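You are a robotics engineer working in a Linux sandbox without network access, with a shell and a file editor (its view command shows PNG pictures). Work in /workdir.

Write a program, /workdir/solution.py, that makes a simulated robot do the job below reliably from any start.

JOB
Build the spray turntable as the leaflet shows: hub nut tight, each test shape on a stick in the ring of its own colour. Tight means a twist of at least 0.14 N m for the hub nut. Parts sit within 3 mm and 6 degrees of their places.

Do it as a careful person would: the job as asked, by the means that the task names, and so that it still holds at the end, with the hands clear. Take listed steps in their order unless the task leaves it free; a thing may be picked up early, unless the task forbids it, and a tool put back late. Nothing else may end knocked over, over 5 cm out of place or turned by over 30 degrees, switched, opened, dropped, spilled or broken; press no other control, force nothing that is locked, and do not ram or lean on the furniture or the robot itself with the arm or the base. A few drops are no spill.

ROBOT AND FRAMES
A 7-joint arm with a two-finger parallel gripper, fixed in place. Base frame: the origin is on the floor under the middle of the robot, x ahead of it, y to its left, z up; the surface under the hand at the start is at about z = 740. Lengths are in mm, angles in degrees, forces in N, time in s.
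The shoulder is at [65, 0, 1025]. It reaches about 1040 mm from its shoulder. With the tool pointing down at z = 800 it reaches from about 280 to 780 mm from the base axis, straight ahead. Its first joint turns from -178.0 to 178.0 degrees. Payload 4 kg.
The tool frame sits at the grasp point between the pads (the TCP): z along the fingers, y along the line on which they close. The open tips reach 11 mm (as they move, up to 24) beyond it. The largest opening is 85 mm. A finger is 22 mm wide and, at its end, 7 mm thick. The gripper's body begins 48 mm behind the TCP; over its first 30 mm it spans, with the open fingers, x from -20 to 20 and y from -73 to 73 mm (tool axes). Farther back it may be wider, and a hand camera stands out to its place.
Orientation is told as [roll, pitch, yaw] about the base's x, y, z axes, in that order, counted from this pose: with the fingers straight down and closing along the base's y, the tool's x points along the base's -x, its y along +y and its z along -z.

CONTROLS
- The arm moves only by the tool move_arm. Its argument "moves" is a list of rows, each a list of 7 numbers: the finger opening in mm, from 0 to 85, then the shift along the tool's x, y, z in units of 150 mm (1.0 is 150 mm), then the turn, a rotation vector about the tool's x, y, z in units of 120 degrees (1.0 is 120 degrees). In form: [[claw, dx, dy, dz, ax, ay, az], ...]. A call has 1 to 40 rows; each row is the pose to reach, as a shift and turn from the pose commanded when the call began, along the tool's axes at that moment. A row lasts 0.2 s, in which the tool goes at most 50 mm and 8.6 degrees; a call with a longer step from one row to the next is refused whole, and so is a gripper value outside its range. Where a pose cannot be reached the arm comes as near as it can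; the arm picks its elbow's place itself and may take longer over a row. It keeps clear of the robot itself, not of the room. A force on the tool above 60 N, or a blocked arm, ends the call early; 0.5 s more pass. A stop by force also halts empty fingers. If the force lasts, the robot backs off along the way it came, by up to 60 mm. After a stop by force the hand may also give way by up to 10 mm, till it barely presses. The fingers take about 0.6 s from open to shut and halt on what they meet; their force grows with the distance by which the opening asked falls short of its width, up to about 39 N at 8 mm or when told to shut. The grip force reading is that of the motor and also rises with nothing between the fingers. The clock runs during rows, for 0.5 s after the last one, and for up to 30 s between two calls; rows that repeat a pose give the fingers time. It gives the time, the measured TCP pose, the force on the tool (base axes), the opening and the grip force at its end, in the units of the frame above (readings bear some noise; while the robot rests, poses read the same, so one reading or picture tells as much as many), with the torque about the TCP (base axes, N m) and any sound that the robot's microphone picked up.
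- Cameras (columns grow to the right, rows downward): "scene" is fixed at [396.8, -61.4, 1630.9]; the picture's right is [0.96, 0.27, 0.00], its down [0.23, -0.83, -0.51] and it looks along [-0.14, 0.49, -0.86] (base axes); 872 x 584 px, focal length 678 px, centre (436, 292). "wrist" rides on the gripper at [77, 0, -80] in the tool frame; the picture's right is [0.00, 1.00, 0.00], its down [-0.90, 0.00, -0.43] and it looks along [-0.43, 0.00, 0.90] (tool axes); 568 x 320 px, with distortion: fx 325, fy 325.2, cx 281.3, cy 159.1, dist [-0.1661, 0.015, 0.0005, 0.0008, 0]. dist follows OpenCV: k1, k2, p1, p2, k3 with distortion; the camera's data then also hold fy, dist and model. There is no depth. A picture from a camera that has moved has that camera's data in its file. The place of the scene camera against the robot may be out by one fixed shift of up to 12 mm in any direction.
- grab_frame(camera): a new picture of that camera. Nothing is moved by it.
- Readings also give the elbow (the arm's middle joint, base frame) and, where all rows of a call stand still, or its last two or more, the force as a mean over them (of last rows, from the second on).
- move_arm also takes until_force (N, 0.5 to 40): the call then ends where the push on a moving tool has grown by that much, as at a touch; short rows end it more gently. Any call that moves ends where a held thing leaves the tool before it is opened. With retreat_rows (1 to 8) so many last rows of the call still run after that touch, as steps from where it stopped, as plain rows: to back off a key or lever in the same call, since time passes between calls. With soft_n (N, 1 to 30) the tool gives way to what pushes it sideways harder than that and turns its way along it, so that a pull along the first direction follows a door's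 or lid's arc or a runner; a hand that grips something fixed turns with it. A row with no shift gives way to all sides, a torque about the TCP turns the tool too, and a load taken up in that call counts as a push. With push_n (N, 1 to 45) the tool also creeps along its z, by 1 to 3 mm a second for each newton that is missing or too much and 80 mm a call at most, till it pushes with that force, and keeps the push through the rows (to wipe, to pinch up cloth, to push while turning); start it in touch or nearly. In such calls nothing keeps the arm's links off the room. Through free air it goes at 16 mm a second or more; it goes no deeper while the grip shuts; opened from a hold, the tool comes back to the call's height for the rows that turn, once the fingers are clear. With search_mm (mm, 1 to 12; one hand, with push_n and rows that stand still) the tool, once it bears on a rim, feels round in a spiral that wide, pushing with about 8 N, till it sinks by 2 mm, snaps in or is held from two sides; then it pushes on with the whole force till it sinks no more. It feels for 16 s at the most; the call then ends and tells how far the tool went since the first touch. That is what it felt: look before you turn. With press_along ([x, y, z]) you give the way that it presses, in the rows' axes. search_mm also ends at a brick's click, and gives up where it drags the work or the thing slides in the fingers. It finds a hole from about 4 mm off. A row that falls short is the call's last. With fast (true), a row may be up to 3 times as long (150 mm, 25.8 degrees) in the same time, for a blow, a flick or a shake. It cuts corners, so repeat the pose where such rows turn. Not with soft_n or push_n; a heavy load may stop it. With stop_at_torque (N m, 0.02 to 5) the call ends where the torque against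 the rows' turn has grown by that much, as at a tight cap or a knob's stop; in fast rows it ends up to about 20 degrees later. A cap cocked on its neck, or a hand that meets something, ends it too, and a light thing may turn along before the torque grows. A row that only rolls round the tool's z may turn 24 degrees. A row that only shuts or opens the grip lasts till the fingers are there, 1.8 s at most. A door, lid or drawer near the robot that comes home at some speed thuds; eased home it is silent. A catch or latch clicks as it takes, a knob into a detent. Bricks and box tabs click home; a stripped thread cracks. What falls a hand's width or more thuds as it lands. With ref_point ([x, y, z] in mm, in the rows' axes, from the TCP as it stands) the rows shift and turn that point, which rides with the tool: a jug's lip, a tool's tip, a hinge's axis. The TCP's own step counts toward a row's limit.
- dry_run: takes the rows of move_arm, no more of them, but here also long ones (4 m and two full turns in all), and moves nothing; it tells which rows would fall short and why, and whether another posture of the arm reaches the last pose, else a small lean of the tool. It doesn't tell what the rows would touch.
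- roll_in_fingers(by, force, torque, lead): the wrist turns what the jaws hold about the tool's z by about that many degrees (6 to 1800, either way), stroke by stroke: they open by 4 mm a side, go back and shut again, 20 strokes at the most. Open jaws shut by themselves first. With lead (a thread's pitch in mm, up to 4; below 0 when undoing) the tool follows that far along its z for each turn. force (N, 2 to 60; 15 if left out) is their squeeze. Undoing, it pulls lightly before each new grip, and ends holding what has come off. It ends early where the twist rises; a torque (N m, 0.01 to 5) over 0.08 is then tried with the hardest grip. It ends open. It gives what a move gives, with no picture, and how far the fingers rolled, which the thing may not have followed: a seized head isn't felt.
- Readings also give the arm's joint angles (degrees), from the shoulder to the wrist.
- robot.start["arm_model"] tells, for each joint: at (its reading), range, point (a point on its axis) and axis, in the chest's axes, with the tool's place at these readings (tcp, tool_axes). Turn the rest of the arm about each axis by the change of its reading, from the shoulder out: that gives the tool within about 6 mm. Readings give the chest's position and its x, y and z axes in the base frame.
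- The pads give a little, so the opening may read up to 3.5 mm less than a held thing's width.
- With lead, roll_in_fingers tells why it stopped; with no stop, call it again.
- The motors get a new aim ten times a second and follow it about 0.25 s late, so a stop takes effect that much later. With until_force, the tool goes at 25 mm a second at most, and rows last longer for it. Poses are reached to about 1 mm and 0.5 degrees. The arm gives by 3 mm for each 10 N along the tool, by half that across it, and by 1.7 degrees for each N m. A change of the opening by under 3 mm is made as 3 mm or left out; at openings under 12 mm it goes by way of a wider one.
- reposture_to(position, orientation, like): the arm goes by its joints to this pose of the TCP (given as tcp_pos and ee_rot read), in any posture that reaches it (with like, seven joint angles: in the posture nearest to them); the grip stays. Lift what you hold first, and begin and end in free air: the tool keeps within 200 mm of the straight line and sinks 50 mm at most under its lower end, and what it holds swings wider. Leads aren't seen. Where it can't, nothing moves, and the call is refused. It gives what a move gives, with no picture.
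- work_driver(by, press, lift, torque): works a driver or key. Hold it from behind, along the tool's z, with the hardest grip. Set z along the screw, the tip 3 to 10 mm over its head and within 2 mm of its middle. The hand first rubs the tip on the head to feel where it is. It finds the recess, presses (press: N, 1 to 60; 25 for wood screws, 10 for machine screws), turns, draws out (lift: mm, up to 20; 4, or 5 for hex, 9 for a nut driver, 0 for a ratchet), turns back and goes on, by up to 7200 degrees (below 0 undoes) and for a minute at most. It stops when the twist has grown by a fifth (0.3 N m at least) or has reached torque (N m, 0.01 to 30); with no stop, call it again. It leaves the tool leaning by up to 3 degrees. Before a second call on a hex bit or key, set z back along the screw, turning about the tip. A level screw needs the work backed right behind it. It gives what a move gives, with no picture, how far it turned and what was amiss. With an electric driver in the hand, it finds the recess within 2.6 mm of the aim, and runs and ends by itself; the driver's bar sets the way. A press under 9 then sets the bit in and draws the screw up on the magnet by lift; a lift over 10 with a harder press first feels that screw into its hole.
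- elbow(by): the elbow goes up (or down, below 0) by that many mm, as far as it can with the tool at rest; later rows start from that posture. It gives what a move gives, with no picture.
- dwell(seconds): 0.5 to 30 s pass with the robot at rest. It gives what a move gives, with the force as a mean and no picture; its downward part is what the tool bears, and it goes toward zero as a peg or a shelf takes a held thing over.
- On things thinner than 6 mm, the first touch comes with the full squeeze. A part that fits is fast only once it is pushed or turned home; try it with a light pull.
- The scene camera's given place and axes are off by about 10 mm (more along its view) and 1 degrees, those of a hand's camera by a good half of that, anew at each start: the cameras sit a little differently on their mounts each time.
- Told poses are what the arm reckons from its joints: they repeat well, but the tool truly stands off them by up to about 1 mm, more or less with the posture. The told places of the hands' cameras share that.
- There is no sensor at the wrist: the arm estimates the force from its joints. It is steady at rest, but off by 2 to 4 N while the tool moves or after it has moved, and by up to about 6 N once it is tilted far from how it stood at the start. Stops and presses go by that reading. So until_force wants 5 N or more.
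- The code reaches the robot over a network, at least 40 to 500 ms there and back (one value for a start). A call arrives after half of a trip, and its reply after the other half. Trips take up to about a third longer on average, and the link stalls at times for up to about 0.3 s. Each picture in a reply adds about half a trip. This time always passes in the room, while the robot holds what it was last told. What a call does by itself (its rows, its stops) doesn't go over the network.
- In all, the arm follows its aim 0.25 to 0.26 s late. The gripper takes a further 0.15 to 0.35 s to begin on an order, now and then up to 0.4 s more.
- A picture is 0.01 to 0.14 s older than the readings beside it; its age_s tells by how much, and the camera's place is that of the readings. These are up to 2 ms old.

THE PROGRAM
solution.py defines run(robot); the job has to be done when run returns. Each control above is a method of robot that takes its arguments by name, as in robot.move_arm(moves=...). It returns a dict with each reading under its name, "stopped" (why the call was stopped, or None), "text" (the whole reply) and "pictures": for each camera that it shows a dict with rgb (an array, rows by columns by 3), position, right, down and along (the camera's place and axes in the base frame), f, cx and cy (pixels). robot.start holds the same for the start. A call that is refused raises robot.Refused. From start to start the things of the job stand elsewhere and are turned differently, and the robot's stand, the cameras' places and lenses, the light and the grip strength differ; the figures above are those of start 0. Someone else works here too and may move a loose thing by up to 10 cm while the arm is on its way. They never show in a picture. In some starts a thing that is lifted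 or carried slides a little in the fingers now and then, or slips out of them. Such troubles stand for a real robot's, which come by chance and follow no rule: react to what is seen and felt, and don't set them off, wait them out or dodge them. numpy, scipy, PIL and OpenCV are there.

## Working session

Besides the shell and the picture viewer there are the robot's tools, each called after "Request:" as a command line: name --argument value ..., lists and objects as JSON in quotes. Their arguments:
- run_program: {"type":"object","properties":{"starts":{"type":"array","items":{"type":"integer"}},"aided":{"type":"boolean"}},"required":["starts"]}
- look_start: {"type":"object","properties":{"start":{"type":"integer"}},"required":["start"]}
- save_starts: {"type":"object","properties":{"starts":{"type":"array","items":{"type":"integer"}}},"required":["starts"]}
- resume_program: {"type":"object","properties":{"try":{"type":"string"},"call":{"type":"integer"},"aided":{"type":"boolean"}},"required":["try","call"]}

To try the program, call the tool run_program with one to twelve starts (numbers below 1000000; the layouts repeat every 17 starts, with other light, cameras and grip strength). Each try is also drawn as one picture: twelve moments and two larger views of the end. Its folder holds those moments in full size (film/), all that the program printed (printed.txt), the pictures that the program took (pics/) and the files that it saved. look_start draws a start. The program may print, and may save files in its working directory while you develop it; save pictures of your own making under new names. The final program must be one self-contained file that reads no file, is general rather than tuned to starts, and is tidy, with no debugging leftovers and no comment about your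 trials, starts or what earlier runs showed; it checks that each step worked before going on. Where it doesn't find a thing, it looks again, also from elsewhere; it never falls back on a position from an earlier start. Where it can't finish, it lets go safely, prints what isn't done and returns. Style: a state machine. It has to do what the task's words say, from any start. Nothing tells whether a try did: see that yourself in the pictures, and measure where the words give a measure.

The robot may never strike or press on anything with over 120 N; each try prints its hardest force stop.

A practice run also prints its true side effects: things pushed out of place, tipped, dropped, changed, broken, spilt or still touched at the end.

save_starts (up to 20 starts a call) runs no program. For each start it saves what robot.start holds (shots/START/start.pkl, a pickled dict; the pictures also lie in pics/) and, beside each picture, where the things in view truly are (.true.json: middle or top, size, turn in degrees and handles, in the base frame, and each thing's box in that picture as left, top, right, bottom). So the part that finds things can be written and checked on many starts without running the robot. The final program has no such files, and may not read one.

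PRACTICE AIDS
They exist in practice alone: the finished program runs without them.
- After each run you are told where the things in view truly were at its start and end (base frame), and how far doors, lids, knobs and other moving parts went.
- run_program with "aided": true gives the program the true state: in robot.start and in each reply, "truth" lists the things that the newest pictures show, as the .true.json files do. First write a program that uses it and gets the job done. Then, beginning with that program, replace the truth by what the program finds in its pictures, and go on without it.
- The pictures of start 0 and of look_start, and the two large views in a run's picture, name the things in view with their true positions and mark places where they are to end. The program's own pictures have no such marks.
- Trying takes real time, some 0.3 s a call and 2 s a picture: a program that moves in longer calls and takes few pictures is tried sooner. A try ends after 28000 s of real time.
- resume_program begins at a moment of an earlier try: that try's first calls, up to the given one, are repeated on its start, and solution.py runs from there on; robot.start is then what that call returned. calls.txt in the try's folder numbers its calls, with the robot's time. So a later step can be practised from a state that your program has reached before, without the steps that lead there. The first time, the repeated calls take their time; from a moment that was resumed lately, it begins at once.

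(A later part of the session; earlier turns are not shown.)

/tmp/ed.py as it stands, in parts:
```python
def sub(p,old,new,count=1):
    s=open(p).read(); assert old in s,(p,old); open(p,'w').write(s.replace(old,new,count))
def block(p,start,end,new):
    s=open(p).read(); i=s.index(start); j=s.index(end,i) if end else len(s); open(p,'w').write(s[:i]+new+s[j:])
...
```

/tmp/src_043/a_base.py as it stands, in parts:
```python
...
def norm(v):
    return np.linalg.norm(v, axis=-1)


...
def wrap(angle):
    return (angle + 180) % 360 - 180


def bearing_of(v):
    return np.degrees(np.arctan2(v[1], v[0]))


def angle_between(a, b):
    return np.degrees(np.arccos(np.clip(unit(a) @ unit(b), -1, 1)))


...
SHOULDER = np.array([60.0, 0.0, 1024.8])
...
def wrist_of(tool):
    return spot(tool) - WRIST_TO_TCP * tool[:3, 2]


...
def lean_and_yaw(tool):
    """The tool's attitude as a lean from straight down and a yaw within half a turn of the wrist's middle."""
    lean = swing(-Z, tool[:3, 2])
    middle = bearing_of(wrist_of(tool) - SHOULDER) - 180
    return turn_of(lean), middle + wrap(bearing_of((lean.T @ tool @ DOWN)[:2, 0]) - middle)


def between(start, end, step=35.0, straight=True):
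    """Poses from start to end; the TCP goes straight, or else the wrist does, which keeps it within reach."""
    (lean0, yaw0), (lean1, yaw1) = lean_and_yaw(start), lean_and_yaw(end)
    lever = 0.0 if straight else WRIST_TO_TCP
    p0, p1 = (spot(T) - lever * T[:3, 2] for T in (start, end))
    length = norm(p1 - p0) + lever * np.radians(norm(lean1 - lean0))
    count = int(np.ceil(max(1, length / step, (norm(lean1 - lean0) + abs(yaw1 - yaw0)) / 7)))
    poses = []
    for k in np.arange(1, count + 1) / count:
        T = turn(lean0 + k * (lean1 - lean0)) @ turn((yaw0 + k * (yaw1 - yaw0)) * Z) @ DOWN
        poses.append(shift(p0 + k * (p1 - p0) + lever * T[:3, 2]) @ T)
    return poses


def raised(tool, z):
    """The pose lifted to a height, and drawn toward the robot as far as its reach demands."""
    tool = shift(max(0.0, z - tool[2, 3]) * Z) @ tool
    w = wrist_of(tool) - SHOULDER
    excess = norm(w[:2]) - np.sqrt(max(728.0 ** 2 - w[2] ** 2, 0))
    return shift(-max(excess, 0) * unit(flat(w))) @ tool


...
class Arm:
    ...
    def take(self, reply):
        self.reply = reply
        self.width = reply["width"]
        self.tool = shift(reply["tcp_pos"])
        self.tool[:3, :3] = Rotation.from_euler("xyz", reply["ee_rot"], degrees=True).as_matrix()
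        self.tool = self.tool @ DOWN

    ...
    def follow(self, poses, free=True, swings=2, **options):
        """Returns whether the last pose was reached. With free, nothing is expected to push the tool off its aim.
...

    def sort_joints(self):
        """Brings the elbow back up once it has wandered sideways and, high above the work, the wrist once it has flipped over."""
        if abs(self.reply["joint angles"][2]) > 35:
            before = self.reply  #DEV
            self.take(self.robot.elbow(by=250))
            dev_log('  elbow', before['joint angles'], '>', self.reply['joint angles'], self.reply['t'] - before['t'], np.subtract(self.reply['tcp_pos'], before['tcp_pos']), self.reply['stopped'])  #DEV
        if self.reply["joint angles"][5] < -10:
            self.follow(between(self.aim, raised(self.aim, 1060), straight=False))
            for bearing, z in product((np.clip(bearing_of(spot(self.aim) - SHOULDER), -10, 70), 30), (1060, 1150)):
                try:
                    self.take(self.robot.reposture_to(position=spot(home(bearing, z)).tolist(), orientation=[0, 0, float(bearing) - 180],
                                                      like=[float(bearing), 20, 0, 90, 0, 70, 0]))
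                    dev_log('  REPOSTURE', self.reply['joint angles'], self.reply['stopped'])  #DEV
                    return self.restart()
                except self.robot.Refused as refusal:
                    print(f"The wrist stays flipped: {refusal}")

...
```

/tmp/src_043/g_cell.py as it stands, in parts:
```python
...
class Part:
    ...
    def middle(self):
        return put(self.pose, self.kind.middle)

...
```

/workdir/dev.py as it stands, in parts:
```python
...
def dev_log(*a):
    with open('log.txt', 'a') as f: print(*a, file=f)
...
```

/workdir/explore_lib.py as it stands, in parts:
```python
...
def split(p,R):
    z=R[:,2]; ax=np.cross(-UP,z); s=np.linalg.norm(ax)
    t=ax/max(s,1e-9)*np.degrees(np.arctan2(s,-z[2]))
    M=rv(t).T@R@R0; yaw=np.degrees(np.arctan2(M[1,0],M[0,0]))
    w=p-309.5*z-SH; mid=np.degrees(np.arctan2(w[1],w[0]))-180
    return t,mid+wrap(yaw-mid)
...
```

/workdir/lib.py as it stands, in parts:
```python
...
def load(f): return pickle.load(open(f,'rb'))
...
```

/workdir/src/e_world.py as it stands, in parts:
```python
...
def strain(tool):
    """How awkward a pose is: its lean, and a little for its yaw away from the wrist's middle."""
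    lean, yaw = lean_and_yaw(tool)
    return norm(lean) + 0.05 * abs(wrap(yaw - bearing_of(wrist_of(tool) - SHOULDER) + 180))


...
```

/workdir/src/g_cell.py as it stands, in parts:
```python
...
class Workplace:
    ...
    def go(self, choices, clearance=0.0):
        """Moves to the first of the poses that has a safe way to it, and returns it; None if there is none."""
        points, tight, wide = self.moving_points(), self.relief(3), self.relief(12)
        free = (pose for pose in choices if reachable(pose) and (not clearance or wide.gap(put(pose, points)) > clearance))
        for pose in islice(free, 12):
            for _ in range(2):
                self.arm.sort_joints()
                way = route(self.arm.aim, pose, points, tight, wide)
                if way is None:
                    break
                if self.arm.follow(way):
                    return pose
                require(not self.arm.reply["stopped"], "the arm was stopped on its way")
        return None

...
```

```bash
cd /workdir && python - <<'E'
import pickle,glob,os
for d in sorted(glob.glob('shots/*'),key=lambda s:int(s.split('/')[1])):
    s=pickle.load(open(d+'/start.pkl','rb'))
    print(d, s['tcp_pos'], s['ee_rot'], s['joint angles'])
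E
head -8 runs/044_start38/calls.txt | cut -c1-600; grep -v "STOP\|elbow" runs/044_start38/log.txt | head -20; cat dev.py; cat /tmp/fk.py
```

```text
shots/0 [8.2, 424.9, 998.1] [0.1, 0.0, 0.0] [94.4, 18.9, -3.2, 92.7, 1.2, 68.4, 82.2]
shots/1 [360.9, 284.3, 1042.1] [0.0, -0.1, 0.1] [39.1, 15.3, -5.4, 89.4, 1.5, 75.3, 135.4]
shots/2 [282.7, 359.3, 1023.1] [0.0, 0.0, 0.0] [58.1, 17.0, 0.1, 90.6, 0.0, 72.4, 122.0]
shots/3 [414.2, 103.5, 1095.0] [0.0, 0.0, 0.0] [-38.4, 25.4, -82.2, 87.5, 25.2, 88.9, 136.5]
shots/4 [434.9, 148.7, 1077.8] [0.0, 0.0, 0.0] [-21.0, 23.3, -63.2, 84.6, 20.8, 84.8, 137.8]
shots/5 [400.0, 355.1, 989.9] [0.1, -0.1, 0.0] [44.4, 27.4, -2.7, 81.1, 1.3, 71.4, 132.8]
shots/6 [273.1, 369.8, 987.8] [0.0, 0.0, 0.0] [59.3, 19.2, -0.8, 94.2, 0.3, 66.6, 119.8]
shots/7 [365.9, 278.5, 1000.3] [0.0, 0.0, 0.0] [36.2, 17.2, -7.8, 94.9, 2.5, 68.0, 135.4]
shots/8 [370.8, 307.2, 1052.7] [0.1, 0.0, 0.0] [39.9, 18.1, -6.4, 83.6, 2.0, 78.4, 133.6]
shots/9 [430.8, 160.2, 1089.6] [0.0, 0.0, 0.0] [-19.0, 22.9, -63.1, 82.6, 20.4, 86.8, 136.6]
shots/10 [166.7, 462.8, 1019.7] [0.0, 0.0, 0.0] [76.0, 24.0, -1.4, 80.7, 0.6, 75.2, 102.6]
shots/11 [478.5, 257.3, 1018.0] [0.0, 0.0, 0.0] [21.8, 27.3, -15.6, 77.0, 7.3, 76.6, 142.5]
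shots/12 [401.2, 142.3, 1013.4] [0.1, 0.0, 0.0] [-15.7, 16.2, -48.4, 99.8, 12.8, 69.7, 143.9]
shots/13 [277.8, 366.7, 1055.8] [0.1, 0.0, -0.1] [57.1, 16.4, -2.7, 85.2, 0.8, 78.3, 120.1]
shots/14 [490.4, 233.9, 999.6] [0.0, 0.0, 0.0] [11.4, 29.5, -27.9, 79.5, 13.8, 74.3, 140.1]
shots/15 [394.4, 283.8, 987.7] [0.0, 0.0, 0.0] [31.7, 21.4, -12.0, 91.6, 4.7, 67.5, 135.4]
shots/16 [-45.0, 373.6, 1086.4] [0.0, 0.0, 0.0] [76.7, 13.6, -37.0, 86.3, 8.2, 82.8, 65.9]
shots/17 [344.1, 321.3, 1063.1] [0.0, 0.0, -0.1] [45.7, 16.6, -3.7, 83.6, 1.0, 79.8, 130.6]
shots/18 [117.9, 444.5, 1018.9] [0.1, -0.2, 0.0] [82.2, 20.4, -0.4, 86.5, 0.3, 73.0, 97.3]
shots/19 [460.8, -185.0, 1032.6] [0.0, 0.0, 0.0] [1.4, 21.1, 37.9, 86.7, -13.1, 76.7, -142.2]
shots/20 [541.0, 51.6, 1008.5] [0.0, 0.0, 0.0] [-24.4, 35.2, -53.9, 79.1, 28.3, 79.6, 150.6]
shots/21 [443.8, -119.7, 1068.2] [0.0, 0.1, 0.0] [-1.4, 12.8, 20.7, 88.3, -4.5, 79.7, -157.7]
shots/22 [80.6, 416.5, 1062.9] [0.0, 0.0, 0.0] [84.6, 15.0, -3.2, 85.8, 0.9, 79.2, 92.2]
shots/23 [252.3, 384.6, 1083.7] [-0.1, -0.1, 0.1] [66.2, 16.2, 4.0, 80.3, -1.0, 83.6, 117.9]
shots/24 [437.7, 290.2, 1093.1] [0.0, 0.0, 0.0] [31.7, 23.1, -9.3, 69.0, 3.6, 88.2, 139.6]
shots/25 [521.7, 151.7, 1086.8] [0.0, 0.0, 0.0] [-5.6, 29.7, -43.3, 67.1, 19.8, 90.3, 146.6]
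shots/26 [446.5, 105.9, 1094.8] [0.0, 0.1, 0.1] [-26.8, 21.8, -62.0, 82.2, 19.2, 87.3, 145.7]
shots/27 [320.9, 328.8, 987.7] [0.0, -0.1, -0.1] [50.3, 18.4, -1.5, 95.5, 0.6, 66.1, 128.0]
shots/28 [459.6, -22.6, 1055.0] [0.0, -0.1, 0.0] [123.5, -43.6, 81.1, 91.8, 43.2, 94.8, 138.8]
shots/29 [543.5, 6.9, 1011.8] [0.0, 0.0, 0.0] [-29.0, 34.4, -52.1, 78.7, 26.9, 79.7, 157.1]
shots/30 [201.8, 412.9, 996.8] [0.0, 0.0, 0.0] [70.3, 20.0, -0.7, 91.3, 0.3, 68.7, 108.8]
shots/31 [447.9, 104.3, 1094.9] [0.0, 0.0, 0.0] [-30.3, 25.2, -70.1, 82.1, 23.6, 88.9, 141.6]
shots/32 [466.4, 279.1, 1012.2] [0.1, 0.0, 0.0] [25.7, 27.5, -14.0, 77.6, 6.6, 75.6, 140.2]
shots/33 [-51.4, 372.7, 1090.7] [0.1, 0.0, 0.1] [77.0, 13.8, -38.2, 85.6, 8.5, 83.4, 64.9]
1 0.1 s grab_frame
2 2.1 s elbow
3 5.5 s move_arm
4 6.4 s elbow
5 7.6 s move_arm
6 8.5 s elbow
7 9.7 s move_arm
8 10.6 s elbow
[0] ORIENT   (view 0)
[0] SURVEY   (view 1)
TROUBLE the camera cannot get over the foot
[55] RECOVER   (view 1)
[55] ORIENT   (view 1)
[55] SURVEY   (view 2)
TROUBLE the camera cannot get over the foot
[106] RECOVER   (view 2)
[106] ORIENT   (view 2)
[106] SURVEY   (view 3)
TROUBLE the camera cannot get over the foot
[158] RECOVER   (view 3)
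[158] ORIENT   (view 3)
[158] SURVEY   (view 4)
TROUBLE the camera cannot get over the foot
[209] RECOVER   (view 4)
[209] ORIENT   (view 4)
[209] SURVEY   (view 5)
TROUBLE the camera cannot get over the foot
[261] RECOVER   (view 5)


import pickle as _pickle, time as _time, traceback as _tb
np.set_printoptions(precision=1, suppress=True, linewidth=200)
_D = dict(truth=[], n=0, views=[], t0=_time.time())
_NAMES = {'thrust bearing': 'thrust bearing', 'platter': 'platter', 'washer': 'washer', 'hub nut': 'hub nut', 'foot': 'turntable foot'}
def dev_log(*a):
    with open('log.txt', 'a') as f: print(*a, file=f)
def dev_state(job, state):
    dev_log('[%.0f] %s %s  (view %d)' % (job.arm.reply['t'], state.__name__.upper(), job.part.name if job.part else '', _D['n']))
    _D['job'] = job
    if '_DROPS' in globals(): _DROPS(job, state.__name__)
    if state.__name__ in ('choose', 'search', 'carry', 'insert'):
        with open('states.pkl', 'ab') as f: _pickle.dump((_D['calls'], state.__name__, dev_pack(job)), f)
_KINDS = dict(foot=FOOT, bearing=BEARING, platter=PLATTER, washer=WASHER, nut=NUT, stick=STICK, **SHAPES)
def dev_pack(job):
    import zlib
    idx = lambda p: None if p is None else job.parts.index(p)
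    plain = {k: v for k, v in vars(job).items() if v is None or isinstance(v, (bool, int, float, np.ndarray))}
    plain['clutter'] = None if job.clutter is None else np.int16(job.clutter)
    d = dict(plain=plain, parts=[{k: v for k, v in vars(p).items() if k != 'kind'} for p in job.parts + [job.foot]], part=idx(job.part), load=idx(job.load),
             cam=(job.wrist.error, job.wrist.gains), arm=(job.arm.aim, job.arm.doubt, job.arm.opening),
             plan=None if job.plan is None or job.part is None or not any(g is job.plan.grip for g in job.part.kind.grips) else ([g is job.plan.grip for g in job.part.kind.grips].index(True), job.plan.held, job.plan.goal))
    return zlib.compress(_pickle.dumps(d))
def dev_unpack(job, blob):
    import zlib
    d = _pickle.loads(zlib.decompress(blob)); vars(job).update(d['plain']); job.clutter = np.float64(job.clutter)
    for p, v in zip(job.parts + [job.foot], d['parts']): vars(p).update({k.replace('mirages', 'misses'): x for k, x in v.items()})
    job.part, job.load = (None if d[k] is None else job.parts[d[k]] for k in ('part', 'load'))
    job.wrist.error, job.wrist.gains = d['cam']
    if d['arm']: job.arm.aim, job.arm.doubt, job.arm.opening = d['arm']
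    if d['plan']: job.plan = Plan(job.part.kind.grips[d['plan'][0]], *d['plan'][1:])
class _Counted:
    def __init__(s, robot): s._r = robot; s.start = robot.start; s.Refused = robot.Refused; _D['calls'] = 0
    def __getattr__(s, name):
        def call(**k):
            if name == 'move_arm' and _D.pop('drop', None):
                rows = k['moves']; cut = _D['rng'].integers(1, max(2, len(rows) - 2)); w = rows[0][0]
                rows = [[min(85., w + 24) if i >= cut - 1 else w] + r[1:] for i, r in enumerate(rows[:cut + 1])]
                s._r.move_arm(moves=rows); r = s._r.move_arm(moves=[[w] + [0.] * 6] * 4); _D['calls'] += 2
                dev_log('  DROP at row', cut, 'of', len(k['moves']), r['tcp_pos'])
                return dict(r, stopped='the held thing left the tool')
            r = getattr(s._r, name)(**k); _D['calls'] += 1
            if 'joint angles' in r:
                with open('joints.txt', 'a') as f: print(_D['calls'], name, *r['joint angles'], file=f)
            if r.get('sound') or 'sound' in r.get('text', ''): dev_log('  sound', [l for l in r['text'].split('\n') if 'sound' in l])
            return r
        return call
def dev_view(view, reply):
    view.index = _D['n']; _D['n'] += 1; view.truth = reply.get('truth')
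    with open('views.pkl', 'ab') as f:
        _pickle.dump(dict(cam=view.camera.name, pic={k: v for k, v in reply['pictures'][view.camera.name].items() if k != 'rgb'}, png=cv2.imencode('.png', view.raw)[1], tool=view.tool, width=view.width, truth=view.truth, error=view.camera.error, gains=view.camera.gains), f)
def _truth(part, view, pose):
    if not view.truth: return ''
    name = _NAMES.get(part.name, 'holding stick' if part.kind is STICK else 'test shape'); c = put(pose, part.kind.middle)
    ts = [t for t in view.truth if t['name'] == name]
    if not ts: return 'no truth'
    t = min(ts, key=lambda t: norm(np.array(t['centre']) - c))
    return 'err %s tilt %s yaw %s' % (c - t['centre'], t['tilt'], t['yaw'])
def dev_measure(job, part, views, pose, scores):
    dev_log('  measure', part.name, put(pose, part.kind.middle), 'tilt %.1f yaw %.1f' % (tilt_of(pose), bearing_of(pose[:2, 0])), ' '.join('%.2f' % s for s in scores), _truth(part, views[-1], pose))
    with open('fits.pkl', 'ab') as f: _pickle.dump(('measure', part.name, [v.index for v in views], pose), f)
def dev_hand(job, view):
    kind = job.load.kind; T = view.tool @ job.held
    ray = unit(put(T, kind.middle) - spot(view.pose)); y = view.tool[:3,1]; up = unit(np.cross(y, ray))
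    P = fit(kind, [view], T, (6, 0.3, 0.7, 0, 0, 3*(kind is PLATTER)), (16, 10, 6, 3, 2, 2), np.c_[up, y, ray])
    dev_log('  hand sag %.1f ag %.2f>%.2f w %.1f' % ((put(P, kind.middle) - put(T, kind.middle)) @ up, agreement(kind, [view], T), agreement(kind, [view], P), view.width), _truth(job.load, view, T), 'mine %.0f' % tilt_of(T))
    with open('fits.pkl', 'ab') as f: _pickle.dump(('held', job.load.name, [view.index], T), f)
    with open('fits.pkl', 'ab') as f: _pickle.dump(('hand', job.load.name, [view.index], P), f)
def dev_plan(job):
    p = job.plan; a, b = job.part.pose @ inv(p.held), p.goal @ inv(p.held)
    dev_log('  plan', 'seat' if job.seating else 'stage %s tilt %.0f' % (spot(p.goal), tilt_of(p.goal)), 'w', p.grip.width, 'lean %.0f > %.0f' % (180 - tilt_of(a), 180 - tilt_of(b)), 'hold', put(p.held, p.grip.hold) - (tip_reach(p.grip.width) - 8) * Z)
def dev_stock(job, views):
    dev_log('  stock', 'cam', job.wrist.error, 'foot', spot(job.foot.pose), 'leaflet', None if job.leaflet is None else spot(inv(job.board) @ job.leaflet), 'missing', [p.name for p in job.parts if p.pose is None])
    G = level_grid(job.board, (-750, -250), (750, 400), 0, 2)
    cv2.imwrite('relief.png', np.uint8(np.clip((job.relief(3).under(G.reshape(-1, 3)).reshape(G.shape[:2]) - 740) * 2.5, 0, 255))[::-1])
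_run = run
def run(robot):
    try:
        _run(_Counted(robot))
    except Exception:
        dev_log(_tb.format_exc()); print(_tb.format_exc()[-600:])
    dev_log('real %.0f s' % (_time.time() - _D['t0']))
def dev_resume(job, state):
    if '_RESUME' not in globals(): return state
    dev_unpack(job, _RESUME[1]); return getattr(job, _RESUME[0])
import sys; sys.path.insert(0,'/workdir')
from lib import *
import re
S=load('/workdir/shots/0/start.pkl'); M=S['arm_model']; CH=np.array(S['chest position'])
def fk(q):
    T=np.eye(4); pts=[]
    for a,p,ax,v in zip(M['at'],M['point'],M['axis'],q):
        pts.append(put(T,np.array(p))+CH)
        T=T@turn_about(np.array(p),unit(np.array(ax))*(v-a))
    tool=shift(CH)@T@shift(M['tcp']); R=np.eye(4); R[:3,:3]=np.array(M['tool_axes']).T
    return np.array(pts),tool@R
if __name__=='__main__':
    seen=set()
    for l in open('/workdir/runs/036_start0/log.txt'):
        if "robot's body" in l and 'STOP' in l:
            q=eval(re.search(r'joint angles: (\[.*?\])',l).group(1))
            if tuple(np.round(q)) in seen: continue
            seen.add(tuple(np.round(q)))
            P,T=fk(q); print(np.round(q), 'elbow',P[3].round(), 'wrist',P[5].round(),'tcp',spot(T).round(),'cam',spot(T@WRIST_CAMERA).round())
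```

```bash
cd /workdir && for d in runs/044_start*; do echo $d $(grep -c STOP $d/log.txt) $(grep -c BODY $d/log.txt) $(grep -c "  elbow" $d/log.txt); done; grep -h "STOP\|BODY" runs/044_start{34,37,40,43,45,46,48,49,50}/log.txt | cut -c1-330; cat /tmp/ed.py; cat story.py; cat summ.py
```

```text
runs/044_start34 0 0 8
runs/044_start37 0 0 7
runs/044_start38 722 0 722
runs/044_start40 0 0 21
runs/044_start43 2 0 14
runs/044_start45 0 0 4
runs/044_start46 0 0 10
runs/044_start48 0 0 6
runs/044_start49 1 0 15
runs/044_start50 0 0 6
  STOP stopped in row 9: the held thing left the tool; the commanded pose is now the measured one ['joint angles: [73.6, 41.7, -0.7, 80.4, 0.3, 58.2, -5.0]'] to [288.7 500.3 863.4] (array([-0.3,  0.1,  0. ]), np.float64(-120.00000000000077))
  STOP stopped in row 3: the held thing left the tool; the commanded pose is now the measured one ['joint angles: [77.3, 49.6, -3.9, 84.0, 4.0, 46.2, -52.6]'] to [157.6 539.7 770. ] (array([0., 0., 0.]), np.float64(-150.14138130346447))
  STOP stopped in row 5: the held thing left the tool; the commanded pose is now the measured one ['joint angles: [36.7, 71.7, -9.9, 27.7, 9.9, 86.7, 114.9]'] to [589.7 423.3 801. ] (array([-4. ,  3.8,  0. ]), np.float64(-23.58466237413853))
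def sub(p,old,new,count=1):
    s=open(p).read(); assert old in s,(p,old); open(p,'w').write(s.replace(old,new,count))
def block(p,start,end,new):
    s=open(p).read(); i=s.index(start); j=s.index(end,i) if end else len(s); open(p,'w').write(s[:i]+new+s[j:])
A,B,C,D,E,F,G,H=['/workdir/src/'+n+'.py' for n in 'a_base b_view c_parts d_fit e_world f_find g_cell h_job'.split()]
"""story.py RUN NAME : compact history of one part after its drop"""
import sys,re
L=open(f'/workdir/runs/{sys.argv[1]}/log.txt').read().split('\n'); key=sys.argv[2]; on=False; out=[]
for l in L:
    m=re.match(r'\[(\d+)\] (\w+) (.*?) +\(view (\d+)\)',l)
    if m:
        on=key in m[3] and (m[2]!='CHOOSE')
        if on and m[2] in('SEARCH','EXAMINE'): out.append('\n%s@%s'%(m[2][:3],m[4]))
        elif on and m[2] in('INSERT','SET_DOWN','TIGHTEN','STRAIGHTEN'): out.append(m[2][:3])
        continue
    if not on or not l.strip(): continue
    l=l.strip()
    if l.startswith('measure'):
        if 'platter' in l and key!='platter' or 'measure foot' in l: continue
        l=re.sub(r'measure \D+?(?=\[)','',l); l=re.sub(r' yaw \S+','',l)
    elif l.startswith('stock'): l='miss'+str(key in l.split('missing')[1])
    elif l.startswith(('carrier','still','sound','STOP stopped','roll','elbow')): continue
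    elif l.startswith('TROUBLE the arm'): continue
    elif l.startswith('hand'): l=l.split(' w ')[0]
    elif l.startswith('insert'): l='left'+l.split('left')[1].split('[')[0]
    out.append(re.sub(r' +',' ',l))
print(' | '.join(out))
"""summ.py PREFIX : one short account per run"""
import glob,re,sys,collections
for d in sorted(glob.glob(f'/workdir/runs/{sys.argv[1]}*'),key=lambda d:int(d.split('start')[1])):
    try: L=open(d+'/log.txt').read().split('\n')
    except Exception: continue
    s=int(d.split('start')[1]); t=[l for l in L if l.startswith('[')][-1].split(']')[0][1:]
    P=open(d+'/printed.txt').read().strip().split('\n')
    ex=collections.Counter(re.match(r'\[\d+\] PICK (.*?)  \(',l).group(1).replace('stick for the ','s-').replace(' ring','') for l in L if re.match(r'\[\d+\] PICK',l))
    st=collections.Counter(l.split()[1] for l in L if l.startswith('[') and l.split()[1] in('SEARCH','NUDGE','UNCOVER','MAKE_ROOM','RECOVER'))
    print(f'{s}({s%17}) t={t}',P[-1][:60],'| picks',{k:v for k,v in ex.items() if v>1},dict(st),'slips',sum('left the tool' in l for l in L),'body',sum('BODY' in l for l in L),'rep',sum('REPOSTURE' in l for l in L),'stop',sum('STOP' in l for l in L),L[-2])
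    for k,v in collections.Counter(P[:-1]).items(): print('     ',v,k[:140])
    i=max([i for i,l in enumerate(L) if 'REVIEW' in l],default=None)
    if i:
        print('      final:',' ; '.join('%.1f mm %.1f deg'%tuple(sum(float(x)**2 for x in g.split())**.5 for g in re.findall(r'\[(.*?)\]',l)) for l in L[i:] if l.startswith('  seat')), '| true tilts',[int(re.search(r'tilt (\d+) yaw [-\d.]+$',l).group(1)) for l in L[i:] if 'measure' in l and 'shape' in l and 'err' in l])
```

```bash
cd /workdir && python story.py 044_start40 "yellow shape" | cut -c1-220 | head -120
```

```text
EXA@146 | [355.3 509.5 817.5] tilt 2.3 0.83 0.71 0.80 err [ 0.3 0.5 -0.5] tilt 2 | [595.9 369. 763. ] tilt 0.3 0.91 0.93 0.98 err [0.9 0. 0. ] tilt 0 | plan seat w 34 lean 0 > 2 hold [ 0. -0. 0.] | [595.9 369. 763. ] til
SEA@157 | missFalse | 
EXA@169 | [355.4 509.7 817.3] tilt 2.5 0.82 0.70 0.73 err [ 0.4 -0.3 -0.7] tilt 2 | [285.9 554.5 800.2] tilt 156.5 0.85 0.93 0.94 err [-0.1 0.5 0.2] tilt 156 | 
EXA@180 | [285.7 554.5 800.5] tilt 156.0 0.86 0.93 0.92 err [-0.3 0.5 0.5] tilt 156 | plan stage [214.4 686.7 767.7] tilt 105 w 68 lean 33 > 55 hold [-0. 0. 0.] | TROUBLE there is no way to it | 
SEA@183 | missFalse | 
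EXA@206 | [355.1 509.8 817.7] tilt 2.4 0.85 0.73 0.74 err [ 0.1 -0.2 -0.3] tilt 2 | [285.8 554.9 800.4] tilt 156.0 0.86 0.92 0.93 err [-0.2 -0.1 0.4] tilt 156 | 
EXA@217 | [285.6 554.9 800.7] tilt 155.6 0.89 0.91 0.91 err [-0.4 -0.1 0.7] tilt 156 | plan stage [214.4 686.5 767.7] tilt 105 w 67.54368356078606 lean 26 > 51 hold [ 0.4 -0.5 1.1] | [285.7 555. 800.6] tilt 155.5 0.89 0.
EXA@233 | [354.7 509.8 817.6] tilt 2.4 0.83 0.73 0.78 err [ 0.7 -0.2 -0.4] tilt 2 | [226. 692.7 762.3] tilt 100.0 0.86 0.96 0.81 err [ 0. -0.3 0.3] tilt 100 | plan stage [174.5 574.8 752.4] tilt 53 w 68 lean 0 > 47 hold 
EXA@241 | [354.4 509.8 817.5] tilt 2.3 0.84 0.73 0.79 err [ 0.4 -0.2 -0.5] tilt 2 | [187.1 581.3 762.3] tilt 53.6 0.97 0.95 0.93 err [ 0.1 0.3 -0.7] tilt 53 | plan stage [186.3 581.6 746. ] tilt 0 w 68 lean 14 > 40 hold 
EXA@249 | [354.5 510. 817.7] tilt 2.2 0.80 0.72 0.79 err [ 0.5 -0. -0.3] tilt 2 | [186.4 581.5 762.5] tilt 0.2 0.93 0.96 0.99 err [ 0.4 0.5 -0.5] tilt 0 | plan seat w 34 lean 0 > 2 hold [ 0. -0. -0.] | [186.3 581.5 762.6
```

```bash
cd /workdir && python - <<'E'
exec(open('/tmp/ed.py').read())
sub(A,'''def between(start, end, step=35.0, straight=True):''','''def winding(tool):
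    """How far the hand is turned from the wrist's middle."""
    return wrap(lean_and_yaw(tool)[1] - bearing_of(wrist_of(tool) - SHOULDER) + 180)


def between(start, end, step=35.0, straight=True):''')
block(A,'    def sort_joints(self):','            self.follow(between(self.aim, raised(self.aim, 1060)','''    def sort_joints(self, stuck=False):
        """Brings the elbow back up once it has wandered sideways. An arm that is stuck, wound up or flipped over
        is lifted and taken by its joints to an easy posture."""
        if abs(self.reply["joint angles"][2]) > 35:
            before = self.reply  #DEV
            self.take(self.robot.elbow(by=250))
            dev_log('  elbow', before['joint angles'], '>', self.reply['joint angles'], self.reply['t'] - before['t'], np.subtract(self.reply['tcp_pos'], before['tcp_pos']), self.reply['stopped'])  #DEV
        _, pitch, _, _, _, fold, roll = self.reply["joint angles"]
        if stuck or min(pitch, fold) < -10 or max(abs(winding(self.aim)), abs(roll - winding(self.aim))) > 170:
''')
sub(A,'print(f"The wrist stays flipped: {refusal}")','print(f"The arm keeps its posture: {refusal}")')
sub(E,'''    lean, yaw = lean_and_yaw(tool)
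    return norm(lean) + 0.05 * abs(wrap(yaw - bearing_of(wrist_of(tool) - SHOULDER) + 180))''','''    return angle_between(tool[:3, 2], -Z) + 0.05 * abs(winding(tool))''')
sub(G,'''            for _ in range(2):
                self.arm.sort_joints()''','''            for stuck in (False, True):
                self.arm.sort_joints(stuck)''')
E
sed -n '/def sort_joints/,/def grip/p' src/a_base.py; grep -n "EXAMINE yellow\|PICK yellow\|TROUBLE" -A3 runs/044_start40/log.txt | sed -n 1,90p | cut -c1-200; cat /tmp/x.py; cat build.sh
```

```text
    def sort_joints(self, stuck=False):
        """Brings the elbow back up once it has wandered sideways. An arm that is stuck, wound up or flipped over
        is lifted and taken by its joints to an easy posture."""
        if abs(self.reply["joint angles"][2]) > 35:
            before = self.reply  #DEV
            self.take(self.robot.elbow(by=250))
            dev_log('  elbow', before['joint angles'], '>', self.reply['joint angles'], self.reply['t'] - before['t'], np.subtract(self.reply['tcp_pos'], before['tcp_pos']), self.reply['stopped'])  #DEV
        _, pitch, _, _, _, fold, roll = self.reply["joint angles"]
        if stuck or min(pitch, fold) < -10 or max(abs(winding(self.aim)), abs(roll - winding(self.aim))) > 170:
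            self.follow(between(self.aim, raised(self.aim, 1060), straight=False))
            for bearing, z in product((np.clip(bearing_of(spot(self.aim) - SHOULDER), -10, 70), 30), (1060, 1150)):
                try:
                    self.take(self.robot.reposture_to(position=spot(home(bearing, z)).tolist(), orientation=[0, 0, float(bearing) - 180],
                                                      like=[float(bearing), 20, 0, 90, 0, 70, 0]))
                    dev_log('  REPOSTURE', self.reply['joint angles'], self.reply['stopped'])  #DEV
                    return self.restart()
                except self.robot.Refused as refusal:
                    print(f"The arm keeps its posture: {refusal}")

    def grip(self, opening):
278:[1627] EXAMINE yellow shape  (view 146)
279-  measure stick for the yellow ring [355.3 509.5 817.5] tilt 2.3 yaw -48.4 0.83 0.71 0.80 err [ 0.3  0.5 -0.5] tilt 2 yaw -18.0
280-  measure yellow shape [595.9 369.  763. ] tilt 0.3 yaw 18.1 0.91 0.93 0.98 err [0.9 0.  0. ] tilt 0 yaw 18.0
281-[1673] PLAN_STEP yellow shape  (view 152)
--
283:[1673] PICK yellow shape  (view 152)
284-  measure yellow shape [595.9 369.  763. ] tilt 0.6 yaw 18.1 0.92 0.91 0.98 0.93 err [ 0.9 -0.  -0. ] tilt 0 yaw 18.0
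285-  width 34.0
286-[1690] CARRY yellow shape  (view 153)
--
313:[1818] EXAMINE yellow shape  (view 169)
314-  elbow [43.2, 36.3, -37.4, 91.9, 43.0, 50.0, 59.5] > [54.5, 32.3, -18.3, 92.5, 28.3, 44.2, 70.5] 2.6000000000001364 [-0.1 -0.1  0.1] None
315-  measure stick for the yellow ring [355.4 509.7 817.3] tilt 2.5 yaw -48.4 0.82 0.70 0.73 err [ 0.4 -0.3 -0.7] tilt 2 yaw -19.0
316-  measure yellow shape [285.9 554.5 800.2] tilt 156.5 yaw 175.6 0.85 0.93 0.94 err [-0.1  0.5  0.2] tilt 156 yaw 175.0
--
332:[1961] EXAMINE yellow shape  (view 180)
333-  measure yellow shape [285.7 554.5 800.5] tilt 156.0 yaw 175.2 0.86 0.93 0.92 err [-0.3  0.5  0.5] tilt 156 yaw 175.0
334-[1983] PLAN_STEP yellow shape  (view 183)
335-  plan stage [214.4 686.7 767.7] tilt 105 w 68 lean 33 > 55 hold [-0.  0.  0.]
336:[1983] PICK yellow shape  (view 183)
337:TROUBLE there is no way to it
338-[2005] RECOVER yellow shape  (view 183)
339-[2009] SEARCH yellow shape  (view 183)
340-  elbow [0.7, 67.8, -60.1, 63.8, 4.6, 61.4, 4.7] > [15.9, 55.7, -16.5, 64.6, -38.8, 69.0, 30.0] 3.5 [ 0.3 -0.2 -0.2] None
--
373:[2216] EXAMINE yellow shape  (view 206)
374-  measure stick for the yellow ring [355.1 509.8 817.7] tilt 2.4 yaw -48.8 0.85 0.73 0.74 err [ 0.1 -0.2 -0.3] tilt 2 yaw -20.0
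375-  measure yellow shape [285.8 554.9 800.4] tilt 156.0 yaw 175.8 0.86 0.92 0.93 err [-0.2 -0.1  0.4] tilt 156 yaw 175.0
376-[2266] PLAN_STEP yellow shape  (view 212)
--
391:[2345] EXAMINE yellow shape  (view 217)
392-  measure yellow shape [285.6 554.9 800.7] tilt 155.6 yaw 175.6 0.89 0.91 0.91 err [-0.4 -0.1  0.7] tilt 156 yaw 175.0
393-[2367] PLAN_STEP yellow shape  (view 220)
394-  plan stage [214.4 686.5 767.7] tilt 105 w 67.54368356078606 lean 26 > 51 hold [ 0.4 -0.5  1.1]
395:[2367] PICK yellow shape  (view 220)
396-  measure yellow shape [285.7 555.  800.6] tilt 155.5 yaw 175.7 0.89 0.91 0.89 0.95 err [-0.3 -0.   0.6] tilt 156 yaw 175.0
397-  width 67.2
398-[2406] CARRY yellow shape  (view 221)
--
428:[2522] EXAMINE yellow shape  (view 233)
429-  measure stick for the yellow ring [354.7 509.8 817.6] tilt 2.4 yaw -49.1 0.83 0.73 0.78 err [ 0.7 -0.2 -0.4] tilt 2 yaw -20.0
430-  measure yellow shape [226.  692.7 762.3] tilt 100.0 yaw 120.5 0.86 0.96 0.81 err [ 0.  -0.3  0.3] tilt 100 yaw 121.0
431-[2570] PLAN_STEP yellow shape  (view 239)
--
433:[2570] PICK yellow shape  (view 239)
434-  measure yellow shape [226.1 692.6 762.3] tilt 100.4 yaw 120.6 0.88 0.93 0.80 0.95 err [ 0.1 -0.4  0.3] tilt 100 yaw 121.0
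435-  width 67.6
436-[2616] CARRY yellow shape  (view 240)
--
441:[2634] EXAMINE yellow shape  (view 241)
442-  elbow [41.9, 43.8, -35.1, 72.5, 26.5, 65.9, -17.9] > [50.2, 40.5, -18.0, 72.9, 13.2, 63.0, -9.0] 2.5 [0.  0.1 0.3] None
443-  elbow [44.3, 35.6, -35.3, 92.0, 41.5, 49.2, 60.4] > [58.2, 31.4, -12.6, 92.7, 23.9, 43.0, 73.9] 2.800000000000182 [-0.4 -0.3  0.4] None
444-  measure stick for the yellow ring [354.4 509.8 817.5] tilt 2.3 yaw -49.1 0.84 0.73 0.79 err [ 0.4 -0.2 -0.5] tilt 2 yaw -20.0
--
448:[2679] PICK yellow shape  (view 247)
449-  measure yellow shape [187.2 581.3 762.1] tilt 53.5 yaw 119.4 0.94 0.95 0.94 0.86 err [ 0.2  0.3 -0.9] tilt 53 yaw 120.0
450-  width 67.6
451-[2698] CARRY yellow shape  (view 248)
--
456:[2714] EXAMINE yellow shape  (view 249)
457-  measure stick for the yellow ring [354.5 510.  817.7] tilt 2.2 yaw -49.1 0.80 0.72 0.79 err [ 0.5 -0.  -0.3] tilt 2 yaw -20.0
458-  measure yellow shape [186.4 581.5 762.5] tilt 0.2 yaw 73.3 0.93 0.96 0.99 err [ 0.4  0.5 -0.5] tilt 0 yaw 73.0
459-[2756] PLAN_STEP yellow shape  (view 255)
--
461:[2756] PICK yellow shape  (view 255)
462-  measure yellow shape [186.3 581.5 762.6] tilt 0.3 yaw 73.3 0.93 0.95 0.98 0.96 err [ 0.3  0.5 -0.4] tilt 0 yaw 73.0
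463-  width 34.0
464-[2772] CARRY yellow shape  (view 256)

_choose0 = Job.choose
def _choose(self):
    nxt = _choose0(self)
    return self.finish if self.due() is not None and self.parts.index(self.due()) > _LAST or (self.part and self.part.tries > 10) else nxt
_choose.__name__ = 'choose'
Job.choose = _choose
_LAST = 7
#!/bin/bash
cd /workdir
if [ "$1" = final ]; then cat src/[a-y]_*.py | grep -v '#DEV' > solution.py; else cat src/[a-y]_*.py dev.py $1 > solution.py; fi
python -c "import ast;ast.parse(open('/workdir/solution.py').read())"; wc -l solution.py
```

```bash
cd /workdir && sed -n 283,316p runs/044_start40/log.txt | cut -c1-230; echo; for r in 044_start49; do python story.py $r "hub nut" | cut -c1-900;  python story.py $r "green shape" | cut -c1-900; done
```

```text
[1673] PICK yellow shape  (view 152)
  measure yellow shape [595.9 369.  763. ] tilt 0.6 yaw 18.1 0.92 0.91 0.98 0.93 err [ 0.9 -0.  -0. ] tilt 0 yaw 18.0
  width 34.0
[1690] CARRY yellow shape  (view 153)
  hand sag 0.5 ag 0.03>0.04 w 31.2 err [  5.4  -0.6 -38.8] tilt 5 yaw -3.0 mine 2
  carrier 0.97 115
[1694] INSERT yellow shape  (view 154)
  insert [0. 0. 0.] left 0.0 [-3.8, 2.7, -1.6] [-0.5  0.1  0.4]
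[1699] STRAIGHTEN yellow shape  (view 154)
[1705] BALANCE yellow shape  (view 154)
[1707] RELEASE yellow shape  (view 154)
[1715] INSPECT yellow shape  (view 154)
  measure platter [360.  571.2 793.2] tilt 2.4 yaw -48.5 0.88 0.85 0.98 err [-0.   0.2  0.2] tilt 2 yaw -48.0
  measure yellow shape [342.5 514.5 868.6] tilt 9.2 yaw -13.9 0.12 0.03 0.22 err [ 47.5 -61.5   8.6] tilt 2 yaw -93.0
  seat yellow shape False [0.5 0.9 1.1] [ 0.1  2.5 -0. ]
  measure green shape [419.3 567.8 864.1] tilt 1.6 yaw 88.2 0.72 0.95 0.63 err [ 0.3 -0.2  0.1] tilt 2 yaw 87.0
  seat green shape True [ 0.3 -0.   0.1] [ 0.8 -0.2  1.7]
  measure blue shape [360.3 634.  861.4] tilt 2.7 yaw 177.2 0.71 0.85 0.97 err [ 0.3  0.  -0.6] tilt 2 yaw 177.0
  seat blue shape True [-0.6  0.6  0.1] [ 1.4 -0.2  0.6]
  measure red shape [295.4 576.1 859.2] tilt 3.4 yaw -93.5 0.89 0.89 0.96 err [ 0.4  0.1 -0.8] tilt 2 yaw -93.0
  seat red shape True [0.  0.8 0.3] [ 0.9 -0.4 -0.1]
[1738] SEARCH yellow shape  (view 157)
  elbow [1.8, 66.2, -55.6, 63.5, -0.4, 61.7, 7.7] > [16.6, 55.5, -14.9, 64.5, -40.1, 69.7, 30.5] 3.5 [-0.7 -0.3 -0.4] None
  elbow [-16.8, 69.7, -45.6, 96.8, -43.2, 49.0, 131.2] > [2.7, 59.1, -11.7, 97.3, -69.5, 72.4, 148.3] 3.099999999999909 [ 0.   0.5 -0.1] None
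  still green shape 0.7689122429362716
  still blue shape 0.7223384211044533
  still red shape 0.7484992493839958
  still stick for the yellow ring 0.9148734468163409
  stock cam [ 0.9 -0.4 -6.3  0.1  0.  -0.1] foot [359.9 571.4 745.8] leaflet [118.1 248.4  -5.8] missing []
[1818] CHOOSE yellow shape  (view 169)
[1818] EXAMINE yellow shape  (view 169)
  elbow [43.2, 36.3, -37.4, 91.9, 43.0, 50.0, 59.5] > [54.5, 32.3, -18.3, 92.5, 28.3, 44.2, 70.5] 2.6000000000001364 [-0.1 -0.1  0.1] None
  measure stick for the yellow ring [355.4 509.7 817.3] tilt 2.5 yaw -48.4 0.82 0.70 0.73 err [ 0.4 -0.3 -0.7] tilt 2 yaw -19.0
  measure yellow shape [285.9 554.5 800.2] tilt 156.5 yaw 175.6 0.85 0.93 0.94 err [-0.1  0.5  0.2] tilt 156 yaw 175.0


EXA@39 | [ -3.6 750.6 755.3] tilt 1.0 0.95 0.76 0.93 err [1.4 0.6 1.3] tilt 0 | plan stage [101.9 525.7 746. ] tilt 0 w 31.7 lean 10 > 10 hold [ 0. -0. -0.] | [ -3.6 750.6 755.3] tilt 1.0 0.95 0.76 0.92 0.92 err [1.4 0.6 1.3] tilt 0 | width 31.1 | hand sag -0.3 ag 0.61>0.79 | SET | 
EXA@44 | [101.6 526.2 755.3] tilt 1.4 0.96 0.72 0.95 err [0.6 0.2 1.3] tilt 0 | plan seat w 31.7 lean 0 > 0 hold [ 0. -0. -0.] | [101.7 526.3 755.1] tilt 1.2 0.96 0.71 0.95 0.96 err [0.7 0.3 1.1] tilt 0 | width 30.4 | hand sag -0.6 ag 0.37>0.95 | INS | left 0.0  | TIG | [254. 535.8 823.8] tilt 5.3 0.88 0.85 0.86 err [ 1. -0.2 -0.2] tilt 0 | seat hub nut False [-0.1 0. -0.5] [ 2.4 4.7 -0.5] | 
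EXA@52 | [254. 535.8 823.9] tilt 6.0 0.85 0.82 0.83 err [ 1. -0.2 -0.1] tilt 0 | plan seat w 31.7 lean 6 > 0 hold [-0.1 0.3 2.7] | [254. 535.7 824.1] tilt 5.8 0.85 0.84 0.80 0.77 err [ 1. -0.3 0.1] tilt 0 | width 30.4 | TIG | [254.1 535.6 824.1] tilt 6.7 0.90 0.84 0.83 err [ 1.1 -0.4 0.1] tilt 0 | seat hub nut False [ 0. -0.1 -0.3] [ 2.6 6.2 -2. ] | 
EXA@59 | [254.1 535.6 823.9] tilt 5.4 0.82 0.83 0.87 err [ 1.1 -0.4 -0.1] tilt 0 | plan seat w 31.7 lean 5 > 0 hold [-0.1 0.3 2.8] | [254. 535.6 824.1] tilt 5.1 0.79 0.84 0.86 0.85 err [ 1. -0.4 0.1] tilt 0 | width 31.1 | TIG | [254. 535.8 824.1] tilt 5.9 0.86 0.84 0.81 err [ 1. -0.2 0.1] tilt 0 | seat hub nut False [-0. -0. -0.2] [ 2.2 5.4 -0. ] | 
EXA@66 | [254.1 535.7 824.1] tilt 5.7 0.83 0.84 0.85 err [ 1.1 -0.3 0.1] tilt 0 | plan seat w 31.7 lean 6 > 0 hold [-0.1 0.3 2.7] | [254.1 535.7 824.1] tilt 4.4 0.84 0.82 0.85 0.86 err [ 1.1 -0.3 0.1] tilt 0 | width 30.4 | TIG | [253.9 535.7 823.9] tilt 5.1 0.90 0.84 0.85 err [ 0.9 -0.3 -0.1] tilt 0 | seat hub nut True [-0.1 -0. -0.5] [1.9 4.7 0.8]

EXA@105 | [314.9 531.7 820. ] tilt 2.1 0.83 0.78 0.76 err [ 0.9 -0.3 0. ] tilt 2 | [588.9 422.4 762.7] tilt 6.3 0.57 0.80 0.88 err [ 0.9 -1.6 -0.3] tilt 0 | plan seat w 34 lean 6 > 2 hold [0. 0. 0.] | [588.9 422.4 762.6] tilt 5.5 0.55 0.82 0.87 0.83 err [ 0.9 -1.6 -0.4] tilt 0 | width 33.7 | TROUBLE it could not be lifted | 
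SEA@112 | missFalse | 
EXA@124 | [315. 531.7 820. ] tilt 2.0 0.82 0.81 0.78 err [ 1. -0.3 0. ] tilt 2 | [606.2 460.8 755.1] tilt 156.1 0.80 0.91 0.81 err [ 0.2 -1.2 1.1] tilt 157 | plan stage [ 87.6 547.9 776.7] tilt 156 w 34 lean 14 > 14 hold [-0. -0. 0.] | [606.1 460.7 755.1] tilt 155.8 0.84 0.87 0.77 0.82 err [ 0.1 -1.3 1.1] tilt 157 | width 33.7 | hand sag 0.0 ag 0.62>0.68 | SET | 
EXA@132 | [315. 531.9 820. ] tilt 2.3 0.71 0.82 0.78 err [ 1. -0.1 -0. ] tilt 2 | [ 81.1 547.3 760.5] tilt 155.6 0.97 0.72 0.86 err [1.1 0.3 0.5] tilt 157 | plan stage [ 82.8 553.7 776.8] tilt 156 w 34 lean 5 > 5 hold [-0. -0. 0.] | [ 81. 547.4 760.5] tilt 155.9 0.98 0.68 0.86 0.93 err [1. 0.4 0.5] tilt 157 | width 33.7 | hand sag -0.6 ag 0.47>0.87 | SET | 
EXA@140 | [315. 531.7 820. ] tilt 2.2 0.82 0.79 0.78 err [ 1. -0.3 0. ] tilt 2 | [ 81.3 546.8 760.8] tilt 156.7 0.68 0.80 0.96 err [ 1.3 -0.2 0.8] tilt 157 | plan stage [ 64.8 551.2 767.7] tilt 105 w 63.52889594485356 lean 33 > 39 hold [-0.7 -0. -2.8] | [ 81.2 546.7 760.7] tilt 156.6 0.66 0.74 0.95 0.87 err [ 1.2 -0.3 0.7] tilt 157 | width 63.2 | hand sag 0.1 ag 0.73>0.93 | SET | 
EXA@148 | [315. 531.5 820.2] tilt 2.2 0.82 0.76 0.76 err [ 1. -0.5 0.2] tilt 2 | [ 79.3 546.9 762.2] tilt 100.2 0.55 0.92 0.76 err [ 0.3 -0.1 0.2] tilt 101 | plan stage [ 68.9 553.7 752.4] tilt 53 w 68 lean 1 > 47 hold [ 0. -0. 0.] | [ 79.3 547.1 762.2] tilt 100.7 0.57 0.90 0.75 0.52 err [0.3 0.1 0.2] tilt 101 | width 67.7 | hand sag -0.0 ag 0.84>0.91 | SET | 
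EXA@156 | [314.8 531.4 820.2] tilt 2.2 0.80 0.76 0.78 err [ 0.8 -0.6 0.2] tilt 2 | [ 80.9 547.1 762.7] tilt 54.2 0.89 0.87 0.88 err [ 0.9 0.1 -0.3] tilt 53 | plan stage [ 80.7 546.9 746. ] tilt 0 w 68 lean 24 > 30 hold [-0. 0. 0.] | [ 80.9 547.2 762.9] tilt 54.5 0.88 0.86 0.86 0.63 err [ 0.9 0.2 -0.1] tilt 53 | width 68.0 | hand sag -0.0 ag 0.28>0.62 | SET | 
EXA@164 | [314.9 531.9 820.3] tilt 2.2 0.81 0.80 0.76 err [ 0.9 -0.1 0.3] tilt 2 | [ 79.8 547.9 763.4] tilt 2.7 0.71 0.85 0.90 err [ 0.8 -0.1 0.4] tilt 0 | plan seat w 34 lean 3 > 2 hold [0. 0. 0.] | [ 79.8 547.7 763.2] tilt 2.5 0.71 0.81 0.91 0.67 err [ 0.8 -0.3 0.2] tilt 0 | width 34.0 | hand sag -0.4 ag 0.55>0.68 | INS | left 0.0  | [313.3 531.9 864. ] tilt 1.3 0.66 0.63 0.63 err [ 1.3 -0.1 0. ] tilt 2 | seat green shape True [ 0.1 -0.4 0.3] [ 1. -0.7 0.1]
```

```bash
cd /workdir && cat sv.py; grep -h "stock" runs/044_start*/log.txt | cut -c1-120 | uniq -w 45; python sv.py 044_start40 152-154
```

```text
"""sv.py run i j k.. : shows views with the outlines fitted in them"""
from lib import *
import os
run=sys.argv[1]; idx=[]
for a in sys.argv[2:]:
    idx+=list(range(int(a.split('-')[0]),int(a.split('-')[-1])+1))
V=runviews(run,idx); F=stream(f'runs/{run}/fits.pkl') if os.path.exists(f'runs/{run}/fits.pkl') else []; ims=[]
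for i in idx:
    v=V[i]; im=np.clip(v.rgb,0,255).astype(np.uint8).copy()
    for what,name,ii,T in F:
        if i in ii and what!='held':
            for ch,pts,px,n in outline(v,T,KINDS[name],5):
                for p in np.int32(np.round(px)): cv2.circle(im,tuple(p),1,(255,0,255),-1)
    cv2.putText(im,str(i),(5,22),0,0.7,(255,255,0),2); ims.append(im)
mont('v/a.png',ims,min(len(ims),2 if len(ims)<5 else 3),1 if len(ims)<5 else 0.75)
  stock cam [-1.6 -0.7  2.9 -0.5  0.1  0. ] foot [218.1 500.7 746.1] leaflet [101.2 249.2  -6.1] missing ['yellow shape'
  stock cam [-9.   3.9 -1.5  0.2  0.5 -0.7] foot [323.6 535.9 746. ] leaflet [-69.8 257.3  -6. ] missing []
  stock cam [ 0.9 -0.4 -6.3  0.1  0.  -0.1] foot [359.5 571.3 745.8] leaflet [118.1 248.2  -5.8] missing []
  stock cam [ 2.3 -8.   0.6  0.1  0.1 -0.2] foot [288.8 500.5 745.6] leaflet [ 78.1 242.8  -5.6] missing []
  stock cam [2.7 3.4 6.  0.2 0.2 0.1] foot [507.9 350.2 746.2] leaflet [100.2 218.3  -6.2] missing []
  stock cam [ 6.3  0.6 -1.1 -0.   0.3 -0.5] foot [607.5 300.6 745.7] leaflet [-99.3 225.3  -5.7] missing []
  stock cam [-0.6  0.4 -8.2  0.2  0.  -0. ] foot [253.2 536.4 745.5] leaflet [  9.6 198.8  -5.5] missing []
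  stock cam [ 3.5 -0.6 14.3 -0.1  0.2 -0.9] foot [253.9 535.7 745.9] leaflet [-88.6 264.2  -5.9] missing []
  stock cam [-4.7  0.3 -0.7  0.1  0.9  0.6] foot [182.7 536.  745.5] leaflet [-87.8 263.5  -5.5] missing []
```

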